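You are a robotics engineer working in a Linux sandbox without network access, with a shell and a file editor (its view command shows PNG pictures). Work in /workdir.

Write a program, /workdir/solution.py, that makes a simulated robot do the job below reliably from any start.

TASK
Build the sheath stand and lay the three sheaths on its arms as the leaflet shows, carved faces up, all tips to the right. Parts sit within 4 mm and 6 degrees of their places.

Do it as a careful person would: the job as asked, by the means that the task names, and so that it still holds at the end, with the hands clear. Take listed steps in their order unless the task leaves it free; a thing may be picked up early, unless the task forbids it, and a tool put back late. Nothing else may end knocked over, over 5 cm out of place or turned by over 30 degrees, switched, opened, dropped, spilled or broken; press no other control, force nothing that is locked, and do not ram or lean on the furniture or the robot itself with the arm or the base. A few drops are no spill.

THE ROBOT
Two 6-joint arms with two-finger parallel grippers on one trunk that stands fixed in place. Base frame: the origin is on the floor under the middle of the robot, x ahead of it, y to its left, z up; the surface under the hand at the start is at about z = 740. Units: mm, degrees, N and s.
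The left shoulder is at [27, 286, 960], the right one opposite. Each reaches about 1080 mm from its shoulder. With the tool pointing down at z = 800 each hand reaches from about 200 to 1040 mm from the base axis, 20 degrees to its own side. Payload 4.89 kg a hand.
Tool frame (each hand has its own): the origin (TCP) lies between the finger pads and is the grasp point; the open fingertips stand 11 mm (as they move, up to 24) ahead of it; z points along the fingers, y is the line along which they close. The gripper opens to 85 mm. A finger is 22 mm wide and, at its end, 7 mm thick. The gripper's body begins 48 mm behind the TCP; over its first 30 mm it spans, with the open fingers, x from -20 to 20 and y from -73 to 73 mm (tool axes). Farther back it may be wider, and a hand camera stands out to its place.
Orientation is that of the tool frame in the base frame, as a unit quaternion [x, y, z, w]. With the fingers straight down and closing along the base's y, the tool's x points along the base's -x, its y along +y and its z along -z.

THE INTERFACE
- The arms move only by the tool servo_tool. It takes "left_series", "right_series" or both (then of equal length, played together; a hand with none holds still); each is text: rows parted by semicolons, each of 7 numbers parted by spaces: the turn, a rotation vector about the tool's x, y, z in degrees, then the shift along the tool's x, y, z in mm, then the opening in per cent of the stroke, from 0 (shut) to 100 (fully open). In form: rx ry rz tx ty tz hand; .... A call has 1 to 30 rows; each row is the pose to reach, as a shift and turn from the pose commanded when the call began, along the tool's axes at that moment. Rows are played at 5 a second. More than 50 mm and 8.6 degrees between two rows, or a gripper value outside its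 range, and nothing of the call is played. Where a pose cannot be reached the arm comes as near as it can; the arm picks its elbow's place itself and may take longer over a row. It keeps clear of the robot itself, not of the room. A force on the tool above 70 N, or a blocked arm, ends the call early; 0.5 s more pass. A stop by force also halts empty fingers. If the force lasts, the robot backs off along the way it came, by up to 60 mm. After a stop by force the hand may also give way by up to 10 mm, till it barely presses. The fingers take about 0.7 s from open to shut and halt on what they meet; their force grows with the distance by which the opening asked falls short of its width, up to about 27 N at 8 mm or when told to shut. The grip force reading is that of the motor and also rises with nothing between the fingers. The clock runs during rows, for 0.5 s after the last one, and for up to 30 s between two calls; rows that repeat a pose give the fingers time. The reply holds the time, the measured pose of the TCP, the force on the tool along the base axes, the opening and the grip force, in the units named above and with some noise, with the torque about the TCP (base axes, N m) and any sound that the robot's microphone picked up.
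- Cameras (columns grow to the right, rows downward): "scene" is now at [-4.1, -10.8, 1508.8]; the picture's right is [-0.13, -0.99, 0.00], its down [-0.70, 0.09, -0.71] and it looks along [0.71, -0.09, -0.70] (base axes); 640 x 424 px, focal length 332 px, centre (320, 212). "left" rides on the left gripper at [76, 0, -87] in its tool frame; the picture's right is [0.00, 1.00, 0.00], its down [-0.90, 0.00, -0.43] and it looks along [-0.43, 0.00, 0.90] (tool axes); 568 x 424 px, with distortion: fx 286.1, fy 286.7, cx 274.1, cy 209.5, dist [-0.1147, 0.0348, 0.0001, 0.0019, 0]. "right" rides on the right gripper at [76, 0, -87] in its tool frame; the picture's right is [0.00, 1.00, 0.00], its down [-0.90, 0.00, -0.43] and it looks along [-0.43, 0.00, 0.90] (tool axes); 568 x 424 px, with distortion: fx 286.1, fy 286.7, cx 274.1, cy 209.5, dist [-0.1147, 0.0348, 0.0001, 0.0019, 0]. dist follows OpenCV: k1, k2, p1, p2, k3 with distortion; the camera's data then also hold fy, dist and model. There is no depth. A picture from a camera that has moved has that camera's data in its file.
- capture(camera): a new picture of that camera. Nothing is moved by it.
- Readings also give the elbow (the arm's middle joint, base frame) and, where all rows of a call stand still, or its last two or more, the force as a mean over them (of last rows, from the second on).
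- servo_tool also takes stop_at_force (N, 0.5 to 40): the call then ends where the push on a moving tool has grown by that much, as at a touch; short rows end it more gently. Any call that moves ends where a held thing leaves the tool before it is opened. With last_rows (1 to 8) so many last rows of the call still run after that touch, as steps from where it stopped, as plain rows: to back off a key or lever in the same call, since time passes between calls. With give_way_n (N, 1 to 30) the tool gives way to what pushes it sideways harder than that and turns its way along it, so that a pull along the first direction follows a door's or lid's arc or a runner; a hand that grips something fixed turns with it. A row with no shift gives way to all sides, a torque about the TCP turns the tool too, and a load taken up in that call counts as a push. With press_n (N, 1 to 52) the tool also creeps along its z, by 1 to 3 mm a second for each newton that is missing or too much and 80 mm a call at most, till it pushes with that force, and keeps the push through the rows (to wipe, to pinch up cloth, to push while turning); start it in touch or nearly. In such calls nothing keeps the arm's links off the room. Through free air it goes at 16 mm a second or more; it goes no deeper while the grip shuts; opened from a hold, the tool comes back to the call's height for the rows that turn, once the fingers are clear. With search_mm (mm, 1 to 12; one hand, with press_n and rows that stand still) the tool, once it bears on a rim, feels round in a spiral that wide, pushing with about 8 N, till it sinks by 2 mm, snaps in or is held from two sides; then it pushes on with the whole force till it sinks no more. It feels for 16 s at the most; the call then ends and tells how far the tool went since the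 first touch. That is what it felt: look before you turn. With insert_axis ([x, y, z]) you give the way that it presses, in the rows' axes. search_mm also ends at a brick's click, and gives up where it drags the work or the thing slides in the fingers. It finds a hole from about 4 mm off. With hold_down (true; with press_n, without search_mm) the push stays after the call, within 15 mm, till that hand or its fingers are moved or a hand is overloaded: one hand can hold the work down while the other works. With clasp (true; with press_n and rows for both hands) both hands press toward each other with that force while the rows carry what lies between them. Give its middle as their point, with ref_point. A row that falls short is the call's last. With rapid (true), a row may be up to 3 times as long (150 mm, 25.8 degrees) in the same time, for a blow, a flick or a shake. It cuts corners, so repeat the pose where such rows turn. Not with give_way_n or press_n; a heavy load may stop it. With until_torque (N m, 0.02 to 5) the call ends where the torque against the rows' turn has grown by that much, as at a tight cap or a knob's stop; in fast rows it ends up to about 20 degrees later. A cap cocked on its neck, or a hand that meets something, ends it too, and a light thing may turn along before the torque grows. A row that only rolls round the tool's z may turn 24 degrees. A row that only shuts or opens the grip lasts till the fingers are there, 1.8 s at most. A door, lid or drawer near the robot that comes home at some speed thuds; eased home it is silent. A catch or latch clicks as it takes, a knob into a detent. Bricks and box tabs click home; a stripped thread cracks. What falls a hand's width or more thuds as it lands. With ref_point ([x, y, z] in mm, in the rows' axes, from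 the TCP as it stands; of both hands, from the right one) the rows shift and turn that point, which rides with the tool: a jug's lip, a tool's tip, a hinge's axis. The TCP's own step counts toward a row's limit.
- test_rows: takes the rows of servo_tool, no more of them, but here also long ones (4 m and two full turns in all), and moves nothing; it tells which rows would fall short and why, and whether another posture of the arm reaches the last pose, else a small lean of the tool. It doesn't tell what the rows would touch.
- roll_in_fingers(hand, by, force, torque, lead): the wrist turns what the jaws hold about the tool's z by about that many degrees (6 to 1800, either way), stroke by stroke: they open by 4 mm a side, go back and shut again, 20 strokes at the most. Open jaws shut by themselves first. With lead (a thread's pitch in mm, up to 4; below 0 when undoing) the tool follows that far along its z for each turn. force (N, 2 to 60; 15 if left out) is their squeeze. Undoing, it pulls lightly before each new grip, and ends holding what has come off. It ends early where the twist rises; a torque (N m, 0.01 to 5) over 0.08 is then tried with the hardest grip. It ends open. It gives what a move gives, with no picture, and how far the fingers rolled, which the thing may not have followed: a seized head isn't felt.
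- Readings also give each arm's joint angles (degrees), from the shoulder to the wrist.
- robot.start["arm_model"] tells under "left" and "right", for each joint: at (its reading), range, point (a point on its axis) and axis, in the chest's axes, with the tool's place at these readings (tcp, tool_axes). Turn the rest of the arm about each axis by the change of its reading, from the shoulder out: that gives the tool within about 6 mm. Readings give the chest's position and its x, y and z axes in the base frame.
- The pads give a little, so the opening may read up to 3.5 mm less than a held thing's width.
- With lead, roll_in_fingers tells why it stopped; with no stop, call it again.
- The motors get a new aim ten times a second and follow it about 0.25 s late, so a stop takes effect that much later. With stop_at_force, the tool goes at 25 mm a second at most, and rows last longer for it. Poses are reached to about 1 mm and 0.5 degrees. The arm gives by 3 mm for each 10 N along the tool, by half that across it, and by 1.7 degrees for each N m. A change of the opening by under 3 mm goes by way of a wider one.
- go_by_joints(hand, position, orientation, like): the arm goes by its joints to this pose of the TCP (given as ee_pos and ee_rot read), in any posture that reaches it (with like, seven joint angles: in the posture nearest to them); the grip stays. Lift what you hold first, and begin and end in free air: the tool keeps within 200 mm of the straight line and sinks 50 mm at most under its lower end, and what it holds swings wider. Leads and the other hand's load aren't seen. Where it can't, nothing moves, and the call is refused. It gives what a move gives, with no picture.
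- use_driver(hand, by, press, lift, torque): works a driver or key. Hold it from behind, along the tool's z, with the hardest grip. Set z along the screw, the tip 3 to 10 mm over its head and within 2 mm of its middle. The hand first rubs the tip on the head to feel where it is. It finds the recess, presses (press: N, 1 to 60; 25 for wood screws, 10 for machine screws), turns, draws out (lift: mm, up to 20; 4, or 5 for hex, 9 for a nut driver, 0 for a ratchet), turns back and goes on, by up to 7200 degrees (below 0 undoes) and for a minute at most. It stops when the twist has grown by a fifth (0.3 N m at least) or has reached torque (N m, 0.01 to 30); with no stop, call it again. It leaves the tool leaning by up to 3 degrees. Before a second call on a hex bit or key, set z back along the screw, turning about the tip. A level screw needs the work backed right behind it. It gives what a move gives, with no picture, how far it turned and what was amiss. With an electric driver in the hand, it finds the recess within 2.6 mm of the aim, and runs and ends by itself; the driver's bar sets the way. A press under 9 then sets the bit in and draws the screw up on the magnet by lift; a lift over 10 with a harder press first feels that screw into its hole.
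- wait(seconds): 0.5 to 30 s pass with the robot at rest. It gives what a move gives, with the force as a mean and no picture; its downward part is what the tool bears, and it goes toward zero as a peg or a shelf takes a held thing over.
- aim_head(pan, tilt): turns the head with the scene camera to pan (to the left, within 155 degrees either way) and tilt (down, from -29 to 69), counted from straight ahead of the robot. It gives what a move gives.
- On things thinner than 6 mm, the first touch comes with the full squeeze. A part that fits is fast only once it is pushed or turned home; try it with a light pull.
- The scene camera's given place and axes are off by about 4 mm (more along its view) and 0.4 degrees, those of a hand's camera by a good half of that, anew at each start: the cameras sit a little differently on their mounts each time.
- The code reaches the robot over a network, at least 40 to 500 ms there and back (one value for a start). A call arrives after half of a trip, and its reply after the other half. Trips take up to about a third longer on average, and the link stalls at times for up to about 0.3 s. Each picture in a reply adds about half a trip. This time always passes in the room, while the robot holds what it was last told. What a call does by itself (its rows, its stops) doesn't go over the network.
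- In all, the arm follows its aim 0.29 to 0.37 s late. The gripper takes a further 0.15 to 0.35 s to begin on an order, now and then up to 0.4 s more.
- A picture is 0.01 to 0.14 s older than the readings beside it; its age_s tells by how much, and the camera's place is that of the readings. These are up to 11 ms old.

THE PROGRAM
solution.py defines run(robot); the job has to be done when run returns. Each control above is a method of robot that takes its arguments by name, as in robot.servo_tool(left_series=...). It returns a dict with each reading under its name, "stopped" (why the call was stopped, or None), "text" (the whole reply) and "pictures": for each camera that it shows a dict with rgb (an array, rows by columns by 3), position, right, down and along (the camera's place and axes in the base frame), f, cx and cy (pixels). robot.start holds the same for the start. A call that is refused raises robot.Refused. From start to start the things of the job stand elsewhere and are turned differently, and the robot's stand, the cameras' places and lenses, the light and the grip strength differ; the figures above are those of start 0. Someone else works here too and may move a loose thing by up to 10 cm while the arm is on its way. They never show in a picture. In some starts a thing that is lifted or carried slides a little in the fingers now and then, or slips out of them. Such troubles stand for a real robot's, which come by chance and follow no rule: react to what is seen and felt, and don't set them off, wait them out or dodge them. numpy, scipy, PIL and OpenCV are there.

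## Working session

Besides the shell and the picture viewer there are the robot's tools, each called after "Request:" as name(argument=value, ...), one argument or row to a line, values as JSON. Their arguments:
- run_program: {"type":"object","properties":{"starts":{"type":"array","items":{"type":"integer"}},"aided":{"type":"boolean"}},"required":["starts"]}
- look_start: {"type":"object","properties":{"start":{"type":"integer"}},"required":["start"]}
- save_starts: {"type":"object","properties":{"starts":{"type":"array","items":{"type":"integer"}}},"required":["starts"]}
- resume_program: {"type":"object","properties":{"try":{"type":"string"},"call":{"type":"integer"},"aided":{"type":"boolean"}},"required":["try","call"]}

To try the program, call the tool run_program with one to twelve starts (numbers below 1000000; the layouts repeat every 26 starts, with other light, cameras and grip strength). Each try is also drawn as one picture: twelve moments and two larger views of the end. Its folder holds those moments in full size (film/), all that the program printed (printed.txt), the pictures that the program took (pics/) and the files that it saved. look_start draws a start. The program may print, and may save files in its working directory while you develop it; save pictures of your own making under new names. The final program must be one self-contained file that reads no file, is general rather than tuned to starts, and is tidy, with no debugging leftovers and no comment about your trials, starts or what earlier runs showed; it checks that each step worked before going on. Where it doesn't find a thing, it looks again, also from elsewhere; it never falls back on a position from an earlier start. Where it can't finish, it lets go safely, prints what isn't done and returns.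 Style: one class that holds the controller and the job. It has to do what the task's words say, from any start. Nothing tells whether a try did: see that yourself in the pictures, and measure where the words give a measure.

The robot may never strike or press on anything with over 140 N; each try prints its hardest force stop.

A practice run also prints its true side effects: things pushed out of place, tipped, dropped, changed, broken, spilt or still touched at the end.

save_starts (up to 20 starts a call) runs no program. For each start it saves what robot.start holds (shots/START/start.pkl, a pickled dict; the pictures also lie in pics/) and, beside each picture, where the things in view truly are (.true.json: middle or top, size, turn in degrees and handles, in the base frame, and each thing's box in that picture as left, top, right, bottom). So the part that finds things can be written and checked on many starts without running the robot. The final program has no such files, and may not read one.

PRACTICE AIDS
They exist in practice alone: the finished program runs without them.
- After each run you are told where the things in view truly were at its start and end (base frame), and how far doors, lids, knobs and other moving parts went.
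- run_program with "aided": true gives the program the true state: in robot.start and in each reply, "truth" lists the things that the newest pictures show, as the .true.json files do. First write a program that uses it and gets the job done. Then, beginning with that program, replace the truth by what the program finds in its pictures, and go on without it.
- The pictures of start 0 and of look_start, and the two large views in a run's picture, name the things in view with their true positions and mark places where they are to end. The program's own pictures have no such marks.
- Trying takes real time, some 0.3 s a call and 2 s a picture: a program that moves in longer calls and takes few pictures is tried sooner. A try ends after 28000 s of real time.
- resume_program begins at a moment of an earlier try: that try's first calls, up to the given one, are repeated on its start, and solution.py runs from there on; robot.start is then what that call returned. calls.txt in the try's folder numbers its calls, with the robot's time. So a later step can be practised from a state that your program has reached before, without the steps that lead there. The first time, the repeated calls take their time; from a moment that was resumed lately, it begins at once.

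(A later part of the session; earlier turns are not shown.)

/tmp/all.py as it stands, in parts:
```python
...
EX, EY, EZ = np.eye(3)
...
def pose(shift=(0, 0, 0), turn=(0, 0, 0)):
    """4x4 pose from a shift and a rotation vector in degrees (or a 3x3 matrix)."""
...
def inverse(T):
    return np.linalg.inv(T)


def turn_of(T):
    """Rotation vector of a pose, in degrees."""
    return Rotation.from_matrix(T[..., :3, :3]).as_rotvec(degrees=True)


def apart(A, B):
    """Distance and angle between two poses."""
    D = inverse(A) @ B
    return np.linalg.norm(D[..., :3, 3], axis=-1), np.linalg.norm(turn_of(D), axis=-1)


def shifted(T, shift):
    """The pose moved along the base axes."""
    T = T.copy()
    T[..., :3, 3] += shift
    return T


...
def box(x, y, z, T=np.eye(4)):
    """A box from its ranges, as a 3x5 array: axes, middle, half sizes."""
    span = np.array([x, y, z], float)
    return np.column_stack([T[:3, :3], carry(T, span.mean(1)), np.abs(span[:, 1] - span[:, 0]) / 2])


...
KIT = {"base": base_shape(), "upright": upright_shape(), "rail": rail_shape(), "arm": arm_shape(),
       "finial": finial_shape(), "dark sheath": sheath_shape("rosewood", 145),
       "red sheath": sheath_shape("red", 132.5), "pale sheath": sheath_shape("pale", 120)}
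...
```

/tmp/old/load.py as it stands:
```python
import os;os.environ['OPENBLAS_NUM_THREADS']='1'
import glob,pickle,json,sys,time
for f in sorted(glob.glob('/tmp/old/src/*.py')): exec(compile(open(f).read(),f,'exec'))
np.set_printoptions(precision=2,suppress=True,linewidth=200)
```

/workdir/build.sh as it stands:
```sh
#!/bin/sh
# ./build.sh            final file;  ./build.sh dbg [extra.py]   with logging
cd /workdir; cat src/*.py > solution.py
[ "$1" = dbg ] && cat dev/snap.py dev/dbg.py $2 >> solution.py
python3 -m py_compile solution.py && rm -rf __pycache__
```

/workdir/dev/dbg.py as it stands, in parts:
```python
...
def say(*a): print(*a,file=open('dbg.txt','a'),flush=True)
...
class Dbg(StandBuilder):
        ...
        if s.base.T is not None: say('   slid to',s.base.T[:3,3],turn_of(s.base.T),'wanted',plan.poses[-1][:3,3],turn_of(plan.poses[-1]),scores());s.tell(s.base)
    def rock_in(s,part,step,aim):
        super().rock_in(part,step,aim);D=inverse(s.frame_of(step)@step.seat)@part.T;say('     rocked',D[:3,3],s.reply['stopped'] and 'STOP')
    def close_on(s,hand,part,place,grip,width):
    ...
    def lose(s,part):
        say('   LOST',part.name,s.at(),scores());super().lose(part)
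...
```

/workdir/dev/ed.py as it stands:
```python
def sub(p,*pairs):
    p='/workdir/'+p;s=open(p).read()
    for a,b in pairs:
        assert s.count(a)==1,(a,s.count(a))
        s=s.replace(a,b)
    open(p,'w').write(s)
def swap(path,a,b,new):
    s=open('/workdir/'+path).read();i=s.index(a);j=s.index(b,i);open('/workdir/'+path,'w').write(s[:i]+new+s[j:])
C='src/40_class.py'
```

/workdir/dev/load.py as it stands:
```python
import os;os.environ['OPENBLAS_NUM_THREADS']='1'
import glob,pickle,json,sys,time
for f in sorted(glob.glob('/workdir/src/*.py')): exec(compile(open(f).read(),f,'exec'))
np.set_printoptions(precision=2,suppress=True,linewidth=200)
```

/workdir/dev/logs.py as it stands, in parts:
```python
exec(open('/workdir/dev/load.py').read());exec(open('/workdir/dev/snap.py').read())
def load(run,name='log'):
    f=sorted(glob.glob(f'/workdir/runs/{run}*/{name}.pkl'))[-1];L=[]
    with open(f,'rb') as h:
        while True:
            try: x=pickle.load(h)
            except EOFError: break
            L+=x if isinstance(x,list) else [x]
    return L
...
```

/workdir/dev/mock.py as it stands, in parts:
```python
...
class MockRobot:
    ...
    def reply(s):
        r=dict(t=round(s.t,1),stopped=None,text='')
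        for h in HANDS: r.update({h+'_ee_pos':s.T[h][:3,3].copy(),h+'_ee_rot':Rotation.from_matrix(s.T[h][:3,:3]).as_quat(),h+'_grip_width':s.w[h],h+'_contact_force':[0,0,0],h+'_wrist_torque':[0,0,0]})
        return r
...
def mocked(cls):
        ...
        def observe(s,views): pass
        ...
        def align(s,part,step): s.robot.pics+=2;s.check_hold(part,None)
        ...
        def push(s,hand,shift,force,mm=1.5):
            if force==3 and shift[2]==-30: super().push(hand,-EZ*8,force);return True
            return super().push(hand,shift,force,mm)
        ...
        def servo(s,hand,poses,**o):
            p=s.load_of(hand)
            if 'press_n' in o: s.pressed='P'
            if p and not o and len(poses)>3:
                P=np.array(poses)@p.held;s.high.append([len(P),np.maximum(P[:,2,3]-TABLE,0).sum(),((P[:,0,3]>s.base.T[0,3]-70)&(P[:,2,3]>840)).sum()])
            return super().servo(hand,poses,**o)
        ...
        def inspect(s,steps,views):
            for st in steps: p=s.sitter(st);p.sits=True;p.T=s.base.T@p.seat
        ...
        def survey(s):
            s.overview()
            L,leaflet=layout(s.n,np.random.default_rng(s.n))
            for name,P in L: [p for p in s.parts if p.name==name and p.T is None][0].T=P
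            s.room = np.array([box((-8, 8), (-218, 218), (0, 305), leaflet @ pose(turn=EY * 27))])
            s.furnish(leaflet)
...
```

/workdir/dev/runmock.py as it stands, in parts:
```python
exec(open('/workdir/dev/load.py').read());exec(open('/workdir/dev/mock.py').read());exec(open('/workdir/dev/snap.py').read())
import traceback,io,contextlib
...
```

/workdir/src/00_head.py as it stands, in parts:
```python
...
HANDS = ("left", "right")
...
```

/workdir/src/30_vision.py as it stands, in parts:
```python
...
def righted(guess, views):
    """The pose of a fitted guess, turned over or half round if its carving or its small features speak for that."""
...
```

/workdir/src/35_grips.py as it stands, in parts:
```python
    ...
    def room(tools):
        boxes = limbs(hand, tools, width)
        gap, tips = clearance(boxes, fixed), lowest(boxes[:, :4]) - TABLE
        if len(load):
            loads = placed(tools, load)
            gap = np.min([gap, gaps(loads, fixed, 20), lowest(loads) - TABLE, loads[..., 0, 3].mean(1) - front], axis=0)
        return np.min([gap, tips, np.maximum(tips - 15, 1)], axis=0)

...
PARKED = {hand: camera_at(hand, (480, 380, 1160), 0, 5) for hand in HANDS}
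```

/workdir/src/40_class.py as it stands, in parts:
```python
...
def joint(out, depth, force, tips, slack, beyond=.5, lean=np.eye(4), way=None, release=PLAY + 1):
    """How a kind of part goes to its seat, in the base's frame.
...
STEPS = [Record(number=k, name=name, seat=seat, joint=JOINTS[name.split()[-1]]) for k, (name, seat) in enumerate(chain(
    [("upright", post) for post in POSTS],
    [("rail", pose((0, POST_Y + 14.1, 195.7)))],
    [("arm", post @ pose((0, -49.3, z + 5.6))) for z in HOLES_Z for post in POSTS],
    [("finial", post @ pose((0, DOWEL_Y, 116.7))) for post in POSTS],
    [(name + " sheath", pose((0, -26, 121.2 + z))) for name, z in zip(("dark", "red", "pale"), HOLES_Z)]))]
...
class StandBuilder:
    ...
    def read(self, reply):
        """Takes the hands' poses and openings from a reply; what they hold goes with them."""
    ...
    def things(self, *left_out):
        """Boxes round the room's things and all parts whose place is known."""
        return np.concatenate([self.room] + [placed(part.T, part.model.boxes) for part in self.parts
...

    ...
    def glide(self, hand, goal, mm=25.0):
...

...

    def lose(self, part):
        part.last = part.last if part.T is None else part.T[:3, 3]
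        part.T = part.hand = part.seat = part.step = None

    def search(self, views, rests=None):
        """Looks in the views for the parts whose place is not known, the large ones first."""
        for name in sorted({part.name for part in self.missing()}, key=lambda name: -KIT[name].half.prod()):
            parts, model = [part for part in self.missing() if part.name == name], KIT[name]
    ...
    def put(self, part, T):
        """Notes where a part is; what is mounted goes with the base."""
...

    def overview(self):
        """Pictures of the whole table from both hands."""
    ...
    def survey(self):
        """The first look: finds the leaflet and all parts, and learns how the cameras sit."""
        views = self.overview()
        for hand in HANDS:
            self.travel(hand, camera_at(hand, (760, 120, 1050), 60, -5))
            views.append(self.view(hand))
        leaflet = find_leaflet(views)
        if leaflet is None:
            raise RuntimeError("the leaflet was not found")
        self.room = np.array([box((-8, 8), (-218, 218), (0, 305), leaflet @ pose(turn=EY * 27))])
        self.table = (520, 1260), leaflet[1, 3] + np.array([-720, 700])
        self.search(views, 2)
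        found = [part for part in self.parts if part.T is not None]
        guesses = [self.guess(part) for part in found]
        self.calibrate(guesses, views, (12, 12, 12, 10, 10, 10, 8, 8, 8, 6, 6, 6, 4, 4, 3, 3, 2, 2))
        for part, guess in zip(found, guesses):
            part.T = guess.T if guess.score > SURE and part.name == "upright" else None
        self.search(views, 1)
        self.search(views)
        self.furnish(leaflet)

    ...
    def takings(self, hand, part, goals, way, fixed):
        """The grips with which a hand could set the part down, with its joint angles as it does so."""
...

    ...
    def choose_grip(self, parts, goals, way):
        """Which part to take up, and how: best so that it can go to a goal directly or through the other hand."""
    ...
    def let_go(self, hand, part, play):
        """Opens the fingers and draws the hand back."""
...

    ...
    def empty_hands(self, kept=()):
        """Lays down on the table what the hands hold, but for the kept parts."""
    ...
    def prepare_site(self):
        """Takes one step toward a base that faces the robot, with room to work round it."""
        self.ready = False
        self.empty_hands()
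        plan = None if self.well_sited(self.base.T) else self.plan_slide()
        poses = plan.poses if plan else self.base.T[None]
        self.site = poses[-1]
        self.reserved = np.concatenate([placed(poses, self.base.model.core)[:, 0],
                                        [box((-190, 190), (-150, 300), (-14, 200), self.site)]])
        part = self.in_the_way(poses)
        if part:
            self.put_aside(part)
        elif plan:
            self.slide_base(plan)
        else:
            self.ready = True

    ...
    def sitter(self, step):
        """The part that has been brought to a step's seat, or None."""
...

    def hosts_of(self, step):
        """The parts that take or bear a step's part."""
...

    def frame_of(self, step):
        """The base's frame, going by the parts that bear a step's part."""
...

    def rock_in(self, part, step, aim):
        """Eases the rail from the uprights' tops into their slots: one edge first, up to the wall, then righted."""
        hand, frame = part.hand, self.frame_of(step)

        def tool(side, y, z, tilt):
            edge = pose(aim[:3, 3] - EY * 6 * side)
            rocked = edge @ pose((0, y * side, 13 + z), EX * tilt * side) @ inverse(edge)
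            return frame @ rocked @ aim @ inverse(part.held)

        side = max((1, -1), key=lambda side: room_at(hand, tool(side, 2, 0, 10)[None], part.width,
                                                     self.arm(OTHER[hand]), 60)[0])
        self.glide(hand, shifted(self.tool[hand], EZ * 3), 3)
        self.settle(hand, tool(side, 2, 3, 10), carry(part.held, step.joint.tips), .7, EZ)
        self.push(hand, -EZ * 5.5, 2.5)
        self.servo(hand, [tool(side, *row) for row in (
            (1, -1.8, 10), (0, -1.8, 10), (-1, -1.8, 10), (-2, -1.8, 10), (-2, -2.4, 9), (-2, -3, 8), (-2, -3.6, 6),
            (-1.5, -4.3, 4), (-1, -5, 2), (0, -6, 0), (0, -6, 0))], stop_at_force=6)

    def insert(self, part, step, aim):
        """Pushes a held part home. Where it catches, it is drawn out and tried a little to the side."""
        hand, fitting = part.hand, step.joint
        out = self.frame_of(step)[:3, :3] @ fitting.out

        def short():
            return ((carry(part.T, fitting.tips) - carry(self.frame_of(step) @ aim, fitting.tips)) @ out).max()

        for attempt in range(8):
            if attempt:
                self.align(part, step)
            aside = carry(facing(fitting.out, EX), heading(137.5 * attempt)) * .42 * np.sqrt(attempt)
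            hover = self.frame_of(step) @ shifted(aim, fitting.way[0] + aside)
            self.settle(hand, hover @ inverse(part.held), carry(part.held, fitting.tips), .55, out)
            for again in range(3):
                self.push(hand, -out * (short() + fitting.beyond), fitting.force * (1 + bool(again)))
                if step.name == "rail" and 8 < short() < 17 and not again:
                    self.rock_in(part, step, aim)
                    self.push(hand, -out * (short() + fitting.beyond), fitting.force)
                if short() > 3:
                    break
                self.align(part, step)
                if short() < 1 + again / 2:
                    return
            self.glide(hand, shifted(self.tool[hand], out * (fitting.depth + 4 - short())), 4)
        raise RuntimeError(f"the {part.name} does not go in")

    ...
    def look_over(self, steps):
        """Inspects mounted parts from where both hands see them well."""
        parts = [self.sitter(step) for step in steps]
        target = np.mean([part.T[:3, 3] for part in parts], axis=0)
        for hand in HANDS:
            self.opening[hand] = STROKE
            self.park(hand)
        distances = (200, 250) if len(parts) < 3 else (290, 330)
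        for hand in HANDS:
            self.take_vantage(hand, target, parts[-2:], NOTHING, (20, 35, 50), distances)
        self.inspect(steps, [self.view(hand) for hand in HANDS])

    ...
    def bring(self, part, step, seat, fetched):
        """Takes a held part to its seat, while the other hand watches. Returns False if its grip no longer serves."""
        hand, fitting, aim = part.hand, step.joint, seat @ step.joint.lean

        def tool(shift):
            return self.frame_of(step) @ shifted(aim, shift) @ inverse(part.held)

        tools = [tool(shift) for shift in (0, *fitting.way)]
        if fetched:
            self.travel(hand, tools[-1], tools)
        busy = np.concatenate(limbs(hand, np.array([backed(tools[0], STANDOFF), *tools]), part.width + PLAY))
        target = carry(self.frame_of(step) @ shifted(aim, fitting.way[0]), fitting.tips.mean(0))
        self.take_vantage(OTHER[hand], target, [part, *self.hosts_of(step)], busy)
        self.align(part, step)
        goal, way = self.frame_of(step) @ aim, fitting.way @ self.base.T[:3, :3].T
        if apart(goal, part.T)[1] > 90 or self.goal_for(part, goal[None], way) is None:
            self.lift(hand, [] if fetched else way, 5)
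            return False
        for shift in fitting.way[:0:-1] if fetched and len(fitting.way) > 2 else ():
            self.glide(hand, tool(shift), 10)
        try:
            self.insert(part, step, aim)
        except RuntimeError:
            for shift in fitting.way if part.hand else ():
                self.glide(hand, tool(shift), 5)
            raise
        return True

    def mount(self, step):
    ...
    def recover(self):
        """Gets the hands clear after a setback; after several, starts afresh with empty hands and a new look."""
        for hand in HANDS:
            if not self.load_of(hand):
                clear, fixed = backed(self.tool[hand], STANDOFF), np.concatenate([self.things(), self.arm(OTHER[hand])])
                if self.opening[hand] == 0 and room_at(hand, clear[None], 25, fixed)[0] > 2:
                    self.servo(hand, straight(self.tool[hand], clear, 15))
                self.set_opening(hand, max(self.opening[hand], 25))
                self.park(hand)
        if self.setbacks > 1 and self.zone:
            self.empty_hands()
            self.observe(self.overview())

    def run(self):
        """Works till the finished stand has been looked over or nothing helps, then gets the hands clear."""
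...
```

```bash
cd /workdir; sed -n 150,330p src/30_vision.py; sed -n 80,140p dev/mock.py; cat dev/snap.py
```

```text
    best, turns = np.full(evidence.shape, -9.0), np.zeros(evidence.shape)
    for turn in np.arange(0, 180, 5) if half[0] > 1.5 * half[1] else [0]:
        c, s, _ = heading(turn)
        beyond = np.maximum(np.abs(i * c + j * s) - half[0], np.abs(j * c - i * s) - half[1])
        inner, outer = beyond < 0, (beyond > 4) & (beyond < 11)
        kernel = (inner / inner.sum() - .5 * outer / outer.sum()).astype(np.float32)
        score = cv2.filter2D(evidence, -1, kernel, borderType=cv2.BORDER_CONSTANT) / 1.5
        turns[score > best] = turn
        best = np.maximum(best, score)
    found = []
    for _ in range(count):
        row, column = np.unravel_index(best.argmax(), best.shape)
        found.append((best[row, column], row, column, turns[row, column]))
        across, along = np.mgrid[:best.shape[0], :best.shape[1]]
        c, s, _ = heading(turns[row, column])
        i, j = (across - row) * cell, (along - column) * cell
        best[(np.abs(i * c + j * s) < half[0]) & (np.abs(j * c - i * s) < half[1] + 8)] = -9
    return found


def lying(model, up, at, turn, level=TABLE):
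    """Pose of a part that rests with one of its axes up and its longest level axis at a heading."""
    long = np.eye(3)[np.argmax(model.half * (np.abs(up) < .5))]
    T = facing(EZ, heading(turn)) @ inverse(facing(up, long))
    T[:3, 3] = at[0], at[1], level - (model.corners @ up).min()
    return T


def firmness(shifts, turns):
    """Weights for a fit, from how far each shift (mm) and turn (degrees) may well be off."""
    return np.diag(1 / np.concatenate([np.broadcast_to(shifts, 3), np.broadcast_to(turns, 3)]) ** 2.0)


def firmness_about(axis, along, across, about, tilt):
    """The same, for a thing that can go wrong in one way along an axis and in another across it."""
    one = np.outer(axis, axis)
    weights = np.zeros((6, 6))
    weights[:3, :3] = one / along ** 2 + (np.eye(3) - one) / across ** 2
    weights[3:, 3:] = one / about ** 2 + (np.eye(3) - one) / tilt ** 2
    return weights


def resting(T):
    """Fit weights for a part that lies on the table."""
    return firmness_about(T[2, :3], .03, 30, 20, .03)


def fit(guesses, views, reaches, mount_weights=np.eye(12) * 1e7):
    """Moves each guess (model, T, firm, screens, hand) till its edges lie on those in the pictures.

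    A guess with a hand has its T in that tool's frame. Each guess gets a score from 0 to 1, its
    support (how many more edge points agree than would by chance) and its sight (the share of it
    that the best view shows). The mounts of the hand cameras are fitted too, as far as their
    weights allow; their corrections and new weights are returned.
    """
    mounts = {hand: np.eye(4) for hand in HANDS}
    firsts = np.array([*mounts.values()] + [guess.T for guess in guesses])
    for round_, reach in enumerate((*reaches, reaches[-1])):
        backs = inverse(np.array([*mounts.values()] + [guess.T for guess in guesses])) @ firsts
        normal = block_diag(mount_weights, *(guess.firm for guess in guesses))
        pull = normal @ np.hstack([backs[:, :3, 3], turn_of(backs)]).ravel()
        for k, guess in enumerate(guesses):
            agreeing, seen, guess.sight = 0.0, 3.0, 0.0
            if round_ % 3 == 0:
                guess.shown = {}
            for n, view in enumerate(views):
                eye = view.T @ mounts[view.hand]
                T = view.tools[guess.hand] @ guess.T if guess.hand else guess.T
                if n not in guess.shown:
                    guess.shown[n] = edges_seen(guess.model, T, eye[:3, 3], np.concatenate([guess.screens, view.body]))
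                index, whole = guess.shown[n]
                if len(index) < 4:
                    continue
                rows = edge_lines(view, guess.model, inverse(eye) @ T, index)
                offset, clear = nearest_edges(view, rows.pixels, rows.normals, reach)
                weight = clear * rows.share / rows.blur ** 2 / (1 + (offset * 3.5 / reach) ** 2) ** 2
                change = np.hstack([rows.by_camera, rows.by_part])
                slots = np.r_[np.arange(6) + 6 * HANDS.index(view.hand), np.arange(6) + 12 + 6 * k]
                normal[np.ix_(slots, slots)] += change.T @ (change * weight[:, None])
                pull[slots] += change.T @ (weight * offset)
                beside = sample(view.stuff[guess.model.stuff],
                                rows.pixels[:, None] + rows.normals[:, None] * [[-3], [-1.5], [1.5], [3]])
                own_stuff = np.where(guess.model.sharpness[index] == INLAY, beside[:, 3] - beside[:, 0],
                                     beside[:, 1:3].max(1))
                agreeing += rows.share @ (clear * np.exp(-(offset / rows.blur / 1.1) ** 2) * (.5 + .5 * own_stuff))
                seen += rows.share.sum()
                guess.sight = max(guess.sight, rows.share.sum() / whole)
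            guess.score, guess.support = agreeing / seen, agreeing - seen / 4
        if round_ < len(reaches):
            steps = [pose(step[:3], step[3:]) for step in np.linalg.solve(normal, pull).reshape(-1, 6)]
            mounts = {hand: mounts[hand] @ step for hand, step in zip(HANDS, steps)}
            for guess, step in zip(guesses, steps[2:]):
                guess.T = guess.T @ step
    return mounts, inverse(inverse(normal)[:12, :12])


def moved(guess, T, **changes):
    """A copy of a guess at another pose."""
    return Record(**{**vars(guess), "T": T, **changes})


def carving(view, model, T, screens):
    """How much more marked the face toward +z of a sheath at T is where its arcs would be; NaN if that is not seen."""
    half = model.half[0]
    grid = level_grid((20 - half, .7 * half), (-12, 12.1), .5, 9.7)
    x, y = grid[..., 0], grid[..., 1]
    pixels = project(view, carry(inverse(view.T) @ T, grid))
    grey = cv2.GaussianBlur(np.log(sample(view.rgb, pixels).sum(2) + 30.0), (0, 0), 1.6)
    marks = np.abs(cv2.Sobel(grey, -1, 0, 2))
    sharp = np.linalg.norm(np.gradient(pixels, axis=(0, 1)), axis=-1).min(0) > .5
    wood = sharp & in_sight(view, pixels, screens, 9) & (np.min([np.abs(x - half * band) for band in BANDS], 0) > 10)
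    off = np.min([np.abs(np.hypot(x - half * along, y - across) - 15.2) for along, across in ARCS], 0)
    arcs, plain = marks[wood & (off < 1.5) & (np.abs(y) > 3)], marks[wood & (off > 3.5)]
    return np.median(arcs) / (np.median(plain) + 1e-6) if min(len(arcs), len(plain)) > 400 else np.nan


def face_up(guess, view):
    """1 if a view shows that a sheath's carved face is where the guess has it, -1 if it is opposite, else 0."""
    T = view.tools[guess.hand] @ guess.T if guess.hand else guess.T
    side = np.sign(carry(inverse(T), view.T[:3, 3])[2])
    ratios = np.array([carving(view, guess.model, T @ pose(EX * shift, EX * 90 * (1 - side)), guess.screens)
                       for shift in (-10, 0, 10)])
    return side if (ratios > 2.6).any() else -side if (ratios < 1.8).all() and guess.score > .5 else 0


def righted(guess, views):
    """The pose of a fitted guess, turned over or half round if its carving or its small features speak for that."""
    if guess.score < SURE:
        return guess.T
    if guess.model.carved:
        return guess.T @ pose(turn=EX * 180 * (sum(face_up(guess, view) for view in views) < 0))
    own, rival = moved(guess, guess.T), moved(guess, guess.T @ pose(turn=EZ * 180))
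    fit([own, rival], views, (3, 2))
    return rival.T if rival.support > own.support + 4 else guess.T


def refit(guess, views, *rings):
    """The guess fitted close to where it is, unless it fits clearly better farther off.

    Each ring holds further poses to start from; it is tried only while the fit is poor.
    """
    rings = ([guess.T], *rings)
    fit([guess], views, (3, 3, 2, 2))
    for starts, enough in zip(rings, (1, .6, .48)):
        if guess.score < enough:
            rivals = [moved(guess, T) for T in starts]
            for k in range(0, len(rivals), 50):
                fit(rivals[k:k + 50], views, SEEK)
            best = max(rivals, key=lambda rival: rival.support)
            guess = best if best.score > guess.score + .06 else guess
    return guess


def around(T, mm, axes):
    """The pose shifted both ways along some of its own axes."""
    return [T @ pose(axis * shift) for axis in axes for shift in (-mm, mm)]


def weights_from(view, eye, model, T, screens):
    """The fit weights that a picture from the eye's pose would give for a part at T."""
    rows = edge_lines(view, model, inverse(eye) @ T, edges_seen(model, T, eye[:3, 3], screens, 3)[0])
    return rows.by_part.T @ (rows.by_part * (rows.share / rows.blur ** 2 / 2)[:, None])


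def doubt(weights, point):
    """How far a point of a part may well be off, in mm, under these fit weights."""
    change = np.hstack([np.eye(3), np.radians(np.cross(np.eye(3), point)).T])
    return np.sqrt(np.trace(change @ inverse(weights) @ change.T))


def make_view(picture, hand, mount, table, tools, body):
    """A picture made ready for fitting; its table hue is found anew, starting from the given one."""
    axes = Rotation.from_matrix(np.column_stack([picture[k] for k in ("right", "down", "along")])).as_matrix()
    view = Record(hand=hand, rgb=picture["rgb"], T=pose(picture["position"], axes) @ mount, tools=tools, body=body,
                  fx=picture["f"], fy=picture.get("fy", picture["f"]), cx=picture["cx"], cy=picture["cy"],
                  dist=picture.get("dist", np.zeros(5)))
    view.soft = cv2.GaussianBlur(view.rgb.astype(np.float32), (0, 0), .6) @ COLOUR_AXES.T
    hues = hues_of(view.rgb)
    local = carry(inverse(view.T), level_grid((680, 1060), (-540, 540), 5.0))
    pixels = project(view, local)
    on_table = sample(hues, pixels)[within(view, pixels) & (local[..., 2] > 30)]
            super().shed(part);s.notes.append('[SHED]');part.T=lying(part.model,part.model.rests[0],part.last,0)
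        def nudge(s,part):
            a=part.T;s.robot.closing=0;s.pressed='';super().nudge(part);s.notes.append(s.pressed)
            if part.T is None:
                part.T=pose(part.last,a[:3,:3])
                if a[2,3]>TABLE+28 and (np.abs(carry(inverse(s.base.T),part.T[:3,3]))>s.base.model.half)[:2].any():
                    part.T[2,3]-=28
                    while gaps(placed(part.T,part.model.boxes)[None],placed(s.base.T,s.base.model.core))[0]<0: part.T=shifted(part.T,unit(part.last-a[:3,3])*2)
            s.notes.append(f'[NUDGE {a[:2,3].round()}>{part.T[:2,3].round()}]')
        def push(s,hand,shift,force,mm=1.5):
            if force==3 and shift[2]==-30: super().push(hand,-EZ*8,force);return True
            return super().push(hand,shift,force,mm)
        def shift_stand(s,move,fixed):
            r=super().shift_stand(move,fixed);s.notes.append(f'[SHIFT {move[:2].round()} {r}]');return r
        def servo(s,hand,poses,**o):
            p=s.load_of(hand)
            if 'press_n' in o: s.pressed='P'
            if p and not o and len(poses)>3:
                P=np.array(poses)@p.held;s.high.append([len(P),np.maximum(P[:,2,3]-TABLE,0).sum(),((P[:,0,3]>s.base.T[0,3]-70)&(P[:,2,3]>840)).sum()])
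            return super().servo(hand,poses,**o)
        def advance(s):
            snap=snapshot(s)
            try: super().advance()
            except RuntimeError as e:
                if str(e)!='slip': s.notes.append(f'\n   !!{e} {[f.name for f in traceback.extract_tb(e.__traceback__)][2:]}\n   ');s.fails.append(snap)
                raise
            except Exception: s.notes.append(traceback.format_exc());raise
        def inspect(s,steps,views):
            for st in steps: p=s.sitter(st);p.sits=True;p.T=s.base.T@p.seat
        def close_on(s,hand,part,place,grip,width):
            s.notes.append(('>' if part.hand else ' '+part.name[:3]+':')+hand[0]+(f"{inverse(grip)[:3,:3].T[:,2]@[0,0,0]+(grip@[0,0,12,1])[0]:.0f}" if 'sheath' in part.name else ''))
            s.robot.closing=width-1;return super().close_on(hand,part,place,grip,width)
        def set_down(s,part,goals):
            super().set_down(part,goals);s.notes.append(f'(down {part.T[0,3]:.0f},{part.T[1,3]:.0f}'+(f',{turn_of(part.T)[2]:.0f})' if part is s.base else ')'))
        def slide_base(s,plan):
            super().slide_base(plan);s.notes.append(f'(slid {s.base.T[0,3]:.0f},{s.base.T[1,3]:.0f},{turn_of(s.base.T)[2]:.0f} by {plan.move[2]:.0f} tilt {np.degrees(np.arccos(-plan.grip[2,2])):.0f})')
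        def take_vantage(s,*a):
            r=super().take_vantage(*a)
            if not r: s.notes.append('[NOVIEW]')
            return r
        def survey(s):
            s.overview()
            L,leaflet=layout(s.n,np.random.default_rng(s.n))
            for name,P in L: [p for p in s.parts if p.name==name and p.T is None][0].T=P
            s.room = np.array([box((-8, 8), (-218, 218), (0, 305), leaflet @ pose(turn=EY * 27))])
            s.furnish(leaflet)
    return M
def snapshot(b):
    import copy
    d={k:v for k,v in vars(b).items() if k in ('mounts','mount_weights','table_hue','room','table','zone','site','reserved','ready','reviewed','opening','tool','width','setbacks')}
    d['parts']=[{k:(([i for i,s in enumerate(STEPS) if s is v] or [None])[0] if k=='step' else v) for k,v in vars(p).items() if k!='model'} for p in b.parts]
    return copy.deepcopy(d)
def apply_snapshot(b,d):
    import copy
    d=copy.deepcopy(d)
    for p,e in zip(b.parts,d.pop('parts')):
        vars(p).update(e);p.step=None if e['step'] is None else STEPS[e['step']]
    vars(b).update(d)
    return b
```

View /workdir/runs/026_start188/film.png

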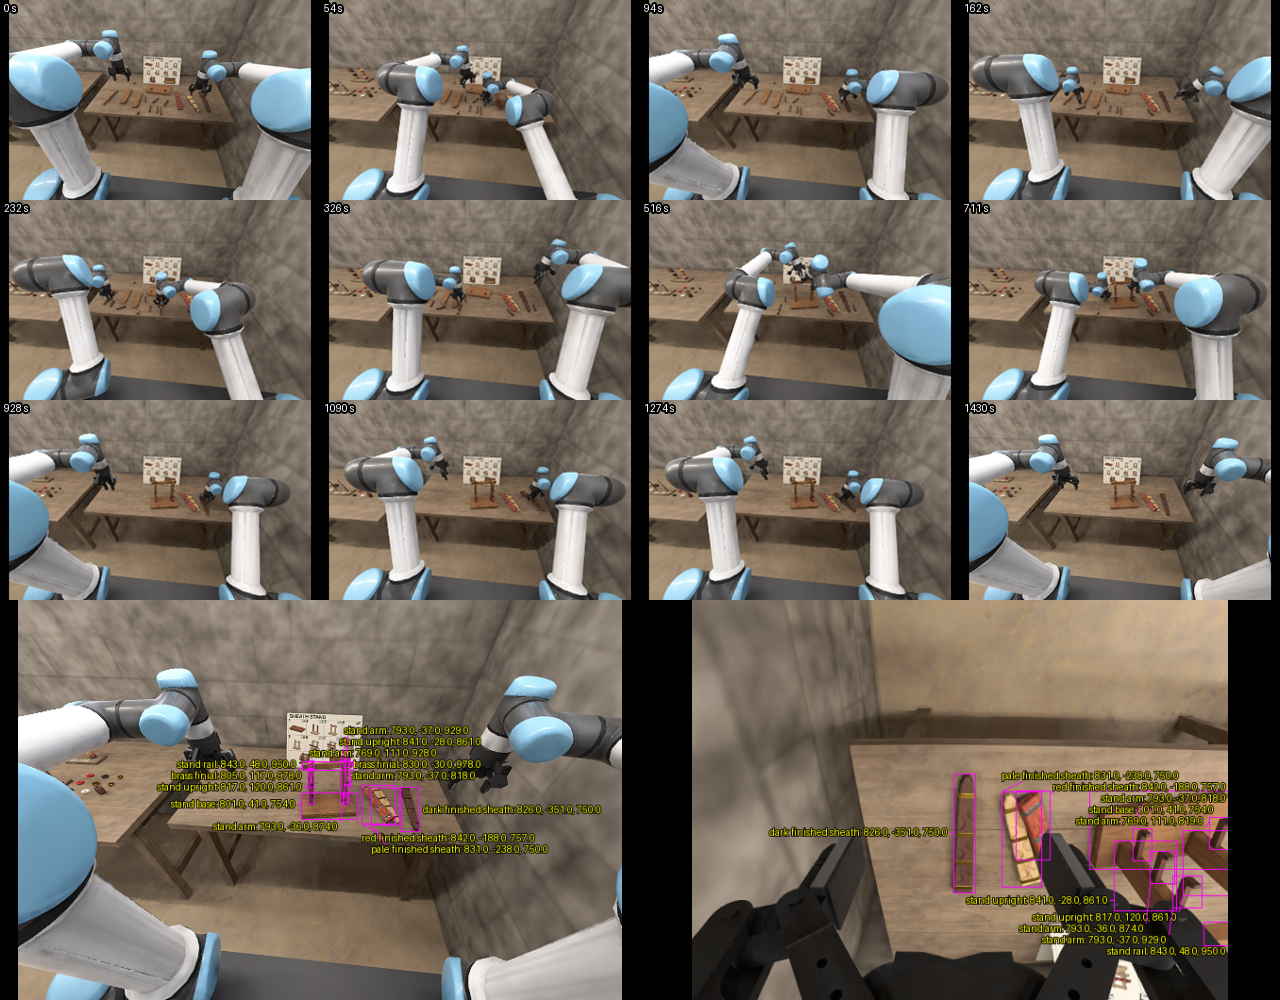

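```bash
cd /workdir; cat > dev/site.py <<'E'
exec(open('/workdir/dev/load.py').read());exec(open('/workdir/dev/mock.py').read());exec(open('/workdir/dev/snap.py').read())
def at_step(n,site,upto,lie={}):
    r=MockRobot(n);b=mocked(StandBuilder)(r,n);b.survey()
    b.site=pose((site[0],site[1],754),EZ*site[2]);b.put(b.base,b.site);b.ready=True
    for p,st in zip(b.parts[1:],STEPS[:upto]): p.step,p.seat,p.sits,p.T=st,st.seat,True,b.site@st.seat
    for k,T in lie.items(): b.parts[k].T=T
    b.reserved=np.array([box((-190, 190), (-150, 300), (-14, 200), b.site)])
    for h in HANDS: r.T[h]=PARKED[h]
    b.read(r.reply());return b
def goals_of(b,step): return b.frame_of(step)@(step.seat@KIT[step.name].twins)@step.joint.lean, step.joint.way@b.base.T[:3,:3].T
E
cat > t.py <<'E'
exec(open('/workdir/dev/site.py').read())
b=at_step(6,(801,41,-81),11)
print(b.room[0][:,3],b.zone,[(p.name,p.T[:3,3].round(),turn_of(p.T).round()) for p in b.parts[12:]])
st=STEPS[11];part=b.parts[12];goals,way=goals_of(b,st)
b.parts[13].T=pose((842,-188,750),EZ*10);b.parts[14].T=pose((831,-238,750),EZ*-10)
for yaw in (0,180):
  part.T=pose((826,-351,749.7),EZ*yaw)
  for h in HANDS:
    t=b.takings(h,part,goals,way,b.things(part));print(h,len(t.costs),np.sort(t.costs)[:3].round(1),np.unique(t.tools[:,0,3].round(-1)))
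  try: print(b.choose_grip([part],goals,way)[1:])
  except Exception as e: print(e)
E
export OPENBLAS_NUM_THREADS=1; time python3 t.py
```

```text
[1175.92   53.    875.88] ((np.float64(641.6825905842356), np.float64(-467.0)), (np.float64(1106.6825905842356), np.float64(573.0))) [('dark sheath', array([ 863., -357.,  750.]), array([  -0.,   -0., -174.])), ('red sheath', array([861., -97., 750.]), array([0., 0., 9.])), ('pale sheath', array([ 831., -237.,  750.]), array([  -0.,   -0., -161.]))]
left 61 [2.2 2.2 2.3] [-50. -40. -30. -20. -10.  -0.  10.  20.  30.  40.  50.]
right 83 [2.1 2.1 2.1] [-50. -40. -30. -20. -10.  -0.  10.  20.  30.  40.  50.]
('right', array([[ -0.87,   0.  ,   0.5 , -41.9 ],
       [  0.  ,   1.  ,   0.  ,   0.  ],
       [ -0.5 ,   0.  ,  -0.87,  17.14],
       [  0.  ,   0.  ,   0.  ,   1.  ]]), np.float64(37.480555555555554))
left 61 [2.2 2.2 2.3] [-50. -40. -30. -20. -10.  -0.  10.  20.  30.  40.  50.]
right 83 [2.1 2.1 2.1] [-50. -40. -30. -20. -10.  -0.  10.  20.  30.  40.  50.]
('right', array([[  1.  ,   0.  ,   0.  , -12.  ],
       [  0.  ,  -1.  ,   0.  ,   0.  ],
       [  0.  ,   0.  ,  -1.  ,  14.83],
       [  0.  ,   0.  ,   0.  ,   1.  ]]), np.float64(36.35357142857143))
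real	0m7.444s
user	0m6.387s
sys	0m0.766s
```

```bash
cd /workdir; cp -r src /tmp/src_026; cat > t2.py <<'E'
exec(open('dev/ed.py').read())
sub(C,
('''    def rock_in(self, part, step, aim):
        """Eases the rail from the uprights' tops into their slots: one edge first, up to the wall, then righted."""
''','''    def rock_in(self, part, step, aim, force):
        """Eases the rail from the uprights' tops into their slots: one edge first, up to the wall, then righted.

        Returns whether it got there.
        """
'''),
('''        self.push(hand, -EZ * 5.5, 2.5)
        self.servo(hand, [tool(side, *row) for row in (''','''        self.push(hand, -EZ * 5.5, force / 2)
        return not self.servo(hand, [tool(side, *row) for row in ('''),
('''(0, -6, 0), (0, -6, 0))], stop_at_force=6)''','''(0, -6, 0), (0, -6, 0))], stop_at_force=force + 1)'''),
('''        """Pushes a held part home. Where it catches, it is drawn out and tried a little to the side."""
        hand, fitting = part.hand, step.joint
''','''        """Pushes a held part home. Where it catches, it is drawn out and tried a little to the side.

        A rail that sticks is only eased back and then pushed harder, as it would take the uprights out with it.
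        """
        hand, fitting, rail = part.hand, step.joint, step.name == "rail"
'''),
('''            hover = self.frame_of(step) @ shifted(aim, fitting.way[0] + aside)
''','''            height = min(short() if rail else np.inf, fitting.depth + 3)
            hover = self.frame_of(step) @ shifted(aim, fitting.out * height + aside)
'''),
('''                self.push(hand, -out * (short() + fitting.beyond), fitting.force * (1 + bool(again)))
                if step.name == "rail" and 8 < short() < 17 and not again:
                    self.rock_in(part, step, aim)
                    self.push(hand, -out * (short() + fitting.beyond), fitting.force)
                if short() > 3:
                    break
                self.align(part, step)
                if short() < 1 + again / 2:
                    return
            self.glide(hand, shifted(self.tool[hand], out * (fitting.depth + 4 - short())), 4)
''','''                force = fitting.force * (1 + bool(again) + (rail and short() < entered))
                self.push(hand, -out * (short() + fitting.beyond), force)
                if rail and 9.5 < short() < 15.5:
                    if not self.rock_in(part, step, aim, force):
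                        break
                    self.push(hand, -out * (short() + fitting.beyond), force)
                if short() > entered:
                    break
                self.align(part, step)
                if short() < 1 + again / 2:
                    return
                if short() > entered + 1:
                    break
            self.glide(hand, shifted(self.tool[hand], out * (4 if rail else fitting.depth + 4 - short())), 4)
'''),
('''        out = self.frame_of(step)[:3, :3] @ fitting.out

        def short''','''        out, entered = self.frame_of(step)[:3, :3] @ fitting.out, fitting.depth - 3 if rail else 3

        def short'''),
('''        except RuntimeError:
            for shift in fitting.way if part.hand else ():
''','''        except RuntimeError:
            if part.hand and step.name == "rail" and apart(goal, part.T)[0] < fitting.depth - 6:
                self.let_go(hand, part, fitting.release)
                self.lose(part)
            for shift in fitting.way if part.hand else ():
'''),
('''    def lose(self, part):
        part.last = part.last if part.T is None else part.T[:3, 3]
        part.T = part.hand = part.seat = part.step = None
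''','''    def lose(self, part):
        """Forgets where a part is, and for an upright all that was mounted on it."""
        borne = [other for other in self.parts if other.step in STEPS[2:] and part in self.hosts_of(other.step)]
        for one in (part, *borne):
            one.last = one.last if one.T is None else one.T[:3, 3]
            one.T = one.hand = one.seat = one.step = None
'''),
('''        parts = [self.sitter(step) for step in steps]
        target''','''        self.empty_hands()
        parts = [self.sitter(step) for step in steps]
        target'''),
('''            self.observe(self.overview())

    def run''','''            views = self.overview()
            self.observe(views)
            if self.base.T is not None:
                self.inspect(STEPS[:2], views)

    def run'''))
sub('dev/dbg.py',('''    def rock_in(s,part,step,aim):
        super().rock_in(part,step,aim);D=inverse(s.frame_of(step)@step.seat)@part.T;say('     rocked',D[:3,3],s.reply['stopped'] and 'STOP')''',
'''    def rock_in(s,part,step,aim,force):
        r=super().rock_in(part,step,aim,force);D=inverse(s.frame_of(step)@step.seat)@part.T;say('     rocked',D[:3,3],force,s.reply['stopped'] and 'STOP');return r'''))
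sub('dev/mock.py',("for st in steps: p=s.sitter(st);p.sits=True","for st in filter(s.sitter,steps): p=s.sitter(st);p.sits=True"))
E
python3 t2.py; grep -n "class Record" -A8 src/*.py; grep -n "SEEK =\|SURE =" src/*.py; sed -n 330,441p src/30_vision.py
```

```text
src/30_vision.py:10:SURE = .42                          # the score from which a fit is believed
src/30_vision.py:11:SEEK = (9, 7, 5, 4, 3, 2)           # how far, in pixels, each round of a fit looks for an edge
    on_table = sample(hues, pixels)[within(view, pixels) & (local[..., 2] > 30)]
    view.table = (commonest(on_table, np.median(on_table, axis=0), (.1, .06, .04, .03)) if table is None
                  else commonest(on_table, table, (.04, .03)))
    view.stuff = materials(hues, view.table)
    return view


def level_grid(x, y, cell, level=TABLE):
    return np.stack(np.meshgrid(np.arange(*x, cell), np.arange(*y, cell), [level], indexing="ij"), -1)[:, :, 0]


def find_leaflet(views):
    """Pose of the middle of the leaflet's lower edge, with x leading away behind it, or None."""
    grid = level_grid((850, 1300), (-600, 600), 3.0)
    paper = cv2.blur(plan_view(views, "paper", grid, np.zeros((0, 3, 5))), (5, 3)) > 0
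    rows = paper.argmax(0)
    edge = grid[rows, np.arange(len(rows))][paper.any(0)]
    best, found = 40, None
    for turn in np.arange(-30, 31, .5):
        away = edge @ heading(turn)
        on_line = np.abs(away - away[:, None]) < 3
        if len(edge) and on_line.sum(1).max() > best:
            points = edge[on_line[on_line.sum(1).argmax()]]
            best, found = len(points), pose(np.percentile(points, (2, 98), axis=0).mean(0), EZ * turn)
    return found


def find_lying(model, views, screens, wanted, rests, region, level=TABLE):
    """Guesses for parts of one kind that lie flat on a level, the best first; screens hide what is known."""
    guesses, cell = [], 2.0 if model.half.max() < 50 else 3.0
    for axis in dict.fromkeys(np.abs(up).argmax() for up in rests):
        grid = level_grid(*region, cell, level + 1.2 * model.half[axis])
        half = np.sort(np.delete(model.half, axis))[::-1]
        for score, row, column, turn in matches(plan_view(views, model.stuff, grid, screens), cell, half, wanted + 2):
            if score < .2:
                break
            at = grid[row, column]
            turns = turn + np.arange(0, 360, 180 if half[0] > 1.5 * half[1] or axis == 2 else 30)
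            ways = [lying(model, up, at + heading(way) * slide, way, level) for up in rests if up[axis] for way in turns
                    for slide in ((0,) if half[0] < 115 else (-9, 0, 9))]
            ways = [Record(model=model, T=T, firm=resting(T), screens=screens, hand=None) for T in ways]
            fit(ways, sorted(views, key=lambda view: -sight_of(view, at))[:3], SEEK)
            guesses += ways
    chosen = []
    for guess in sorted(guesses, key=lambda guess: -guess.score):
        taken = [placed(other.T, model.boxes) for other in chosen] + [screens]
        if guess.sight > .3 and gaps(placed(guess.T, model.boxes)[None], np.concatenate(taken))[0] > -3:
            chosen.append(guess)
    return chosen[:wanted]


def best_lying(guess, view):
    """A lying part's pose in a close view: as guessed, unless it fits clearly better shifted or on another side."""
    model, (x, y), reach = guess.model, guess.T[:2, 3], guess.model.half.max() + 40
    others = find_lying(model, [view], guess.screens, 1, model.rests, ((x - reach, x + reach), (y - reach, y + reach)))
    starts = []
    for T in [guess.T] + [other.T for other in others if max(apart(other.T, guess.T)) > 12]:
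        along = T[:3, model.half.argmax()] * (1, 1, 0)
        starts += [shifted(T, along * a + np.cross(EZ, along) * b) for a in range(-12, 13, 6) for b in (-2, 2)]
    rivals = [moved(guess, T, firm=resting(T)) for T in starts]
    fit([guess, *rivals], [view], SEEK)
    best = max(rivals, key=lambda rival: rival.support)
    return righted(best if best.score > max(guess.score + .08, SURE) else guess, [view])


def unexplained(views, stuff, middle, screens, alike):
    """The largest lumps of a material round a place that the known things of that material do not explain."""
    cell = 4.0
    grid = np.stack(np.meshgrid(*(np.arange(-240, 241, cell),) * 2, np.arange(3, 270, cell), indexing="ij"), -1)
    grid = (grid + (*middle[:2], TABLE)).reshape(len(grid), -1, 3)
    votes = []
    for view in views:
        pixels = project(view, carry(inverse(view.T), grid))
        votes.append(in_sight(view, pixels, alike, 5) * np.where(sample(view.stuff[stuff], pixels) > .35, 1, -1))
    lump = (np.array(votes) > 0).sum(0) > 1
    votes = np.array([vote[lump] * ~hidden(grid[lump], view.T[:3, 3], screens, 1) for vote, view in zip(votes, views)])
    lump[lump] = (votes.sum(0) > 1) & (votes.min(0) >= 0)
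    labels = ndimage.label(ndimage.binary_dilation(lump.reshape(len(grid), len(grid), -1), iterations=3))[0]
    labels = labels.reshape(lump.shape)[lump]
    sizes = np.bincount(labels, minlength=1)
    return [grid[lump][labels == label] for label in np.argsort(-sizes)[:3] if sizes[label] > 12]


def find_fallen(model, views, screens, lump):
    """The best guess, if any, for a part round a lump of points; it may lie in any way, on or against things."""
    middle, long = lump.mean(0), np.eye(3)[model.half.argmax()]
    axis = np.linalg.eigh(np.cov(lump.T))[1][:, -1]
    ends = np.percentile((lump - middle) @ axis, (1, 99))
    spare = abs(model.half.max() - (ends[1] - ends[0]) / 2)
    turns = TURNS[:40] if model.half.max() < 20 else [
        facing(axis * end, EZ + EX / 99) @ pose(turn=EZ * roll) @ inverse(facing(long, np.roll(long, 1)))
        for end in (1, -1) for roll in range(0, 360, 45)]
    starts = [shifted(T, middle + axis * (ends.mean() + shift)) @ pose((long - 1) * model.balance)
              for T in turns for shift in np.linspace(-spare, spare, 2 + int(spare / 7))]
    for _ in range(2):
        guesses = [Record(model=model, T=T, firm=firmness(10, 20), screens=screens, hand=None) for T in starts]
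        for k in range(0, len(guesses), 50):
            fit(guesses[k:k + 50], views, (9, 9, *SEEK))
        boxes = placed(np.array([guess.T for guess in guesses]), model.boxes)
        possible = (gaps(boxes, screens) > -4) & (lowest(boxes) > TABLE - 4)
        best = sorted((guess for guess, fits in zip(guesses, possible) if fits and guess.sight > .3),
                      key=lambda guess: -guess.score)[:2]
        starts = [T @ pose(turn=long * roll) for guess in best for T in [guess.T, *around(guess.T, 7, np.eye(3))]
                  for roll in (0, -20, 20, 180)] or starts[:1]
    return best[:1]


def sight_of(view, point):
    """How well a view shows a point: 0 if not at all, more from nearer and nearer the picture's middle."""
    local = carry(inverse(view.T), point)
    shown = within(view, project(view, local), 15) and not hidden(point[None], view.T[:3, 3], view.body)[0]
    return shown * max(local[2], 0) ** 2 / np.linalg.norm(local) ** 3
```

```bash
cd /workdir; grep -n "Record" src/00_head.py src/10_geom.py | head -5; sed -n 1,22p src/00_head.py; export OPENBLAS_NUM_THREADS=1; ./build.sh && python3 dev/runmock.py 17 && ./build.sh dbg
```

```text
src/00_head.py:11:from types import SimpleNamespace as Record
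"""Builds the sheath stand of the leaflet and lays the three sheaths on it.

Every part has a model of edges and boxes. The edges are fitted to the pictures of the hand cameras, which gives
the pose of a part on the table, in the fingers and on the stand; the boxes serve to plan grips and free ways.
One hand brings each part to its seat while the other one watches, and each step is inspected before the next.
Lengths are in mm, angles in degrees and forces in N; poses are 4x4 matrices in the robot's base frame.
"""
from contextlib import suppress
from functools import lru_cache
from itertools import chain, islice, product
from types import SimpleNamespace as Record

import cv2
import numpy as np
from scipy import ndimage
from scipy.linalg import block_diag
from scipy.sparse.csgraph import dijkstra
from scipy.spatial.transform import Rotation

HANDS = ("left", "right")
OTHER = {"left": "right", "right": "left"}
TABLE = 740.0
== 17: ok sim 580 cpu 21 rows,height,over [  403.   47054.26    70.  ]  upr:l>r upr:l>r rai:l>r arm:r arm:r arm:r arm:r arm:r arm:r fin:l fin:l dar:r-23>l40 red:r-23>l40 pal:r-23>l40
```

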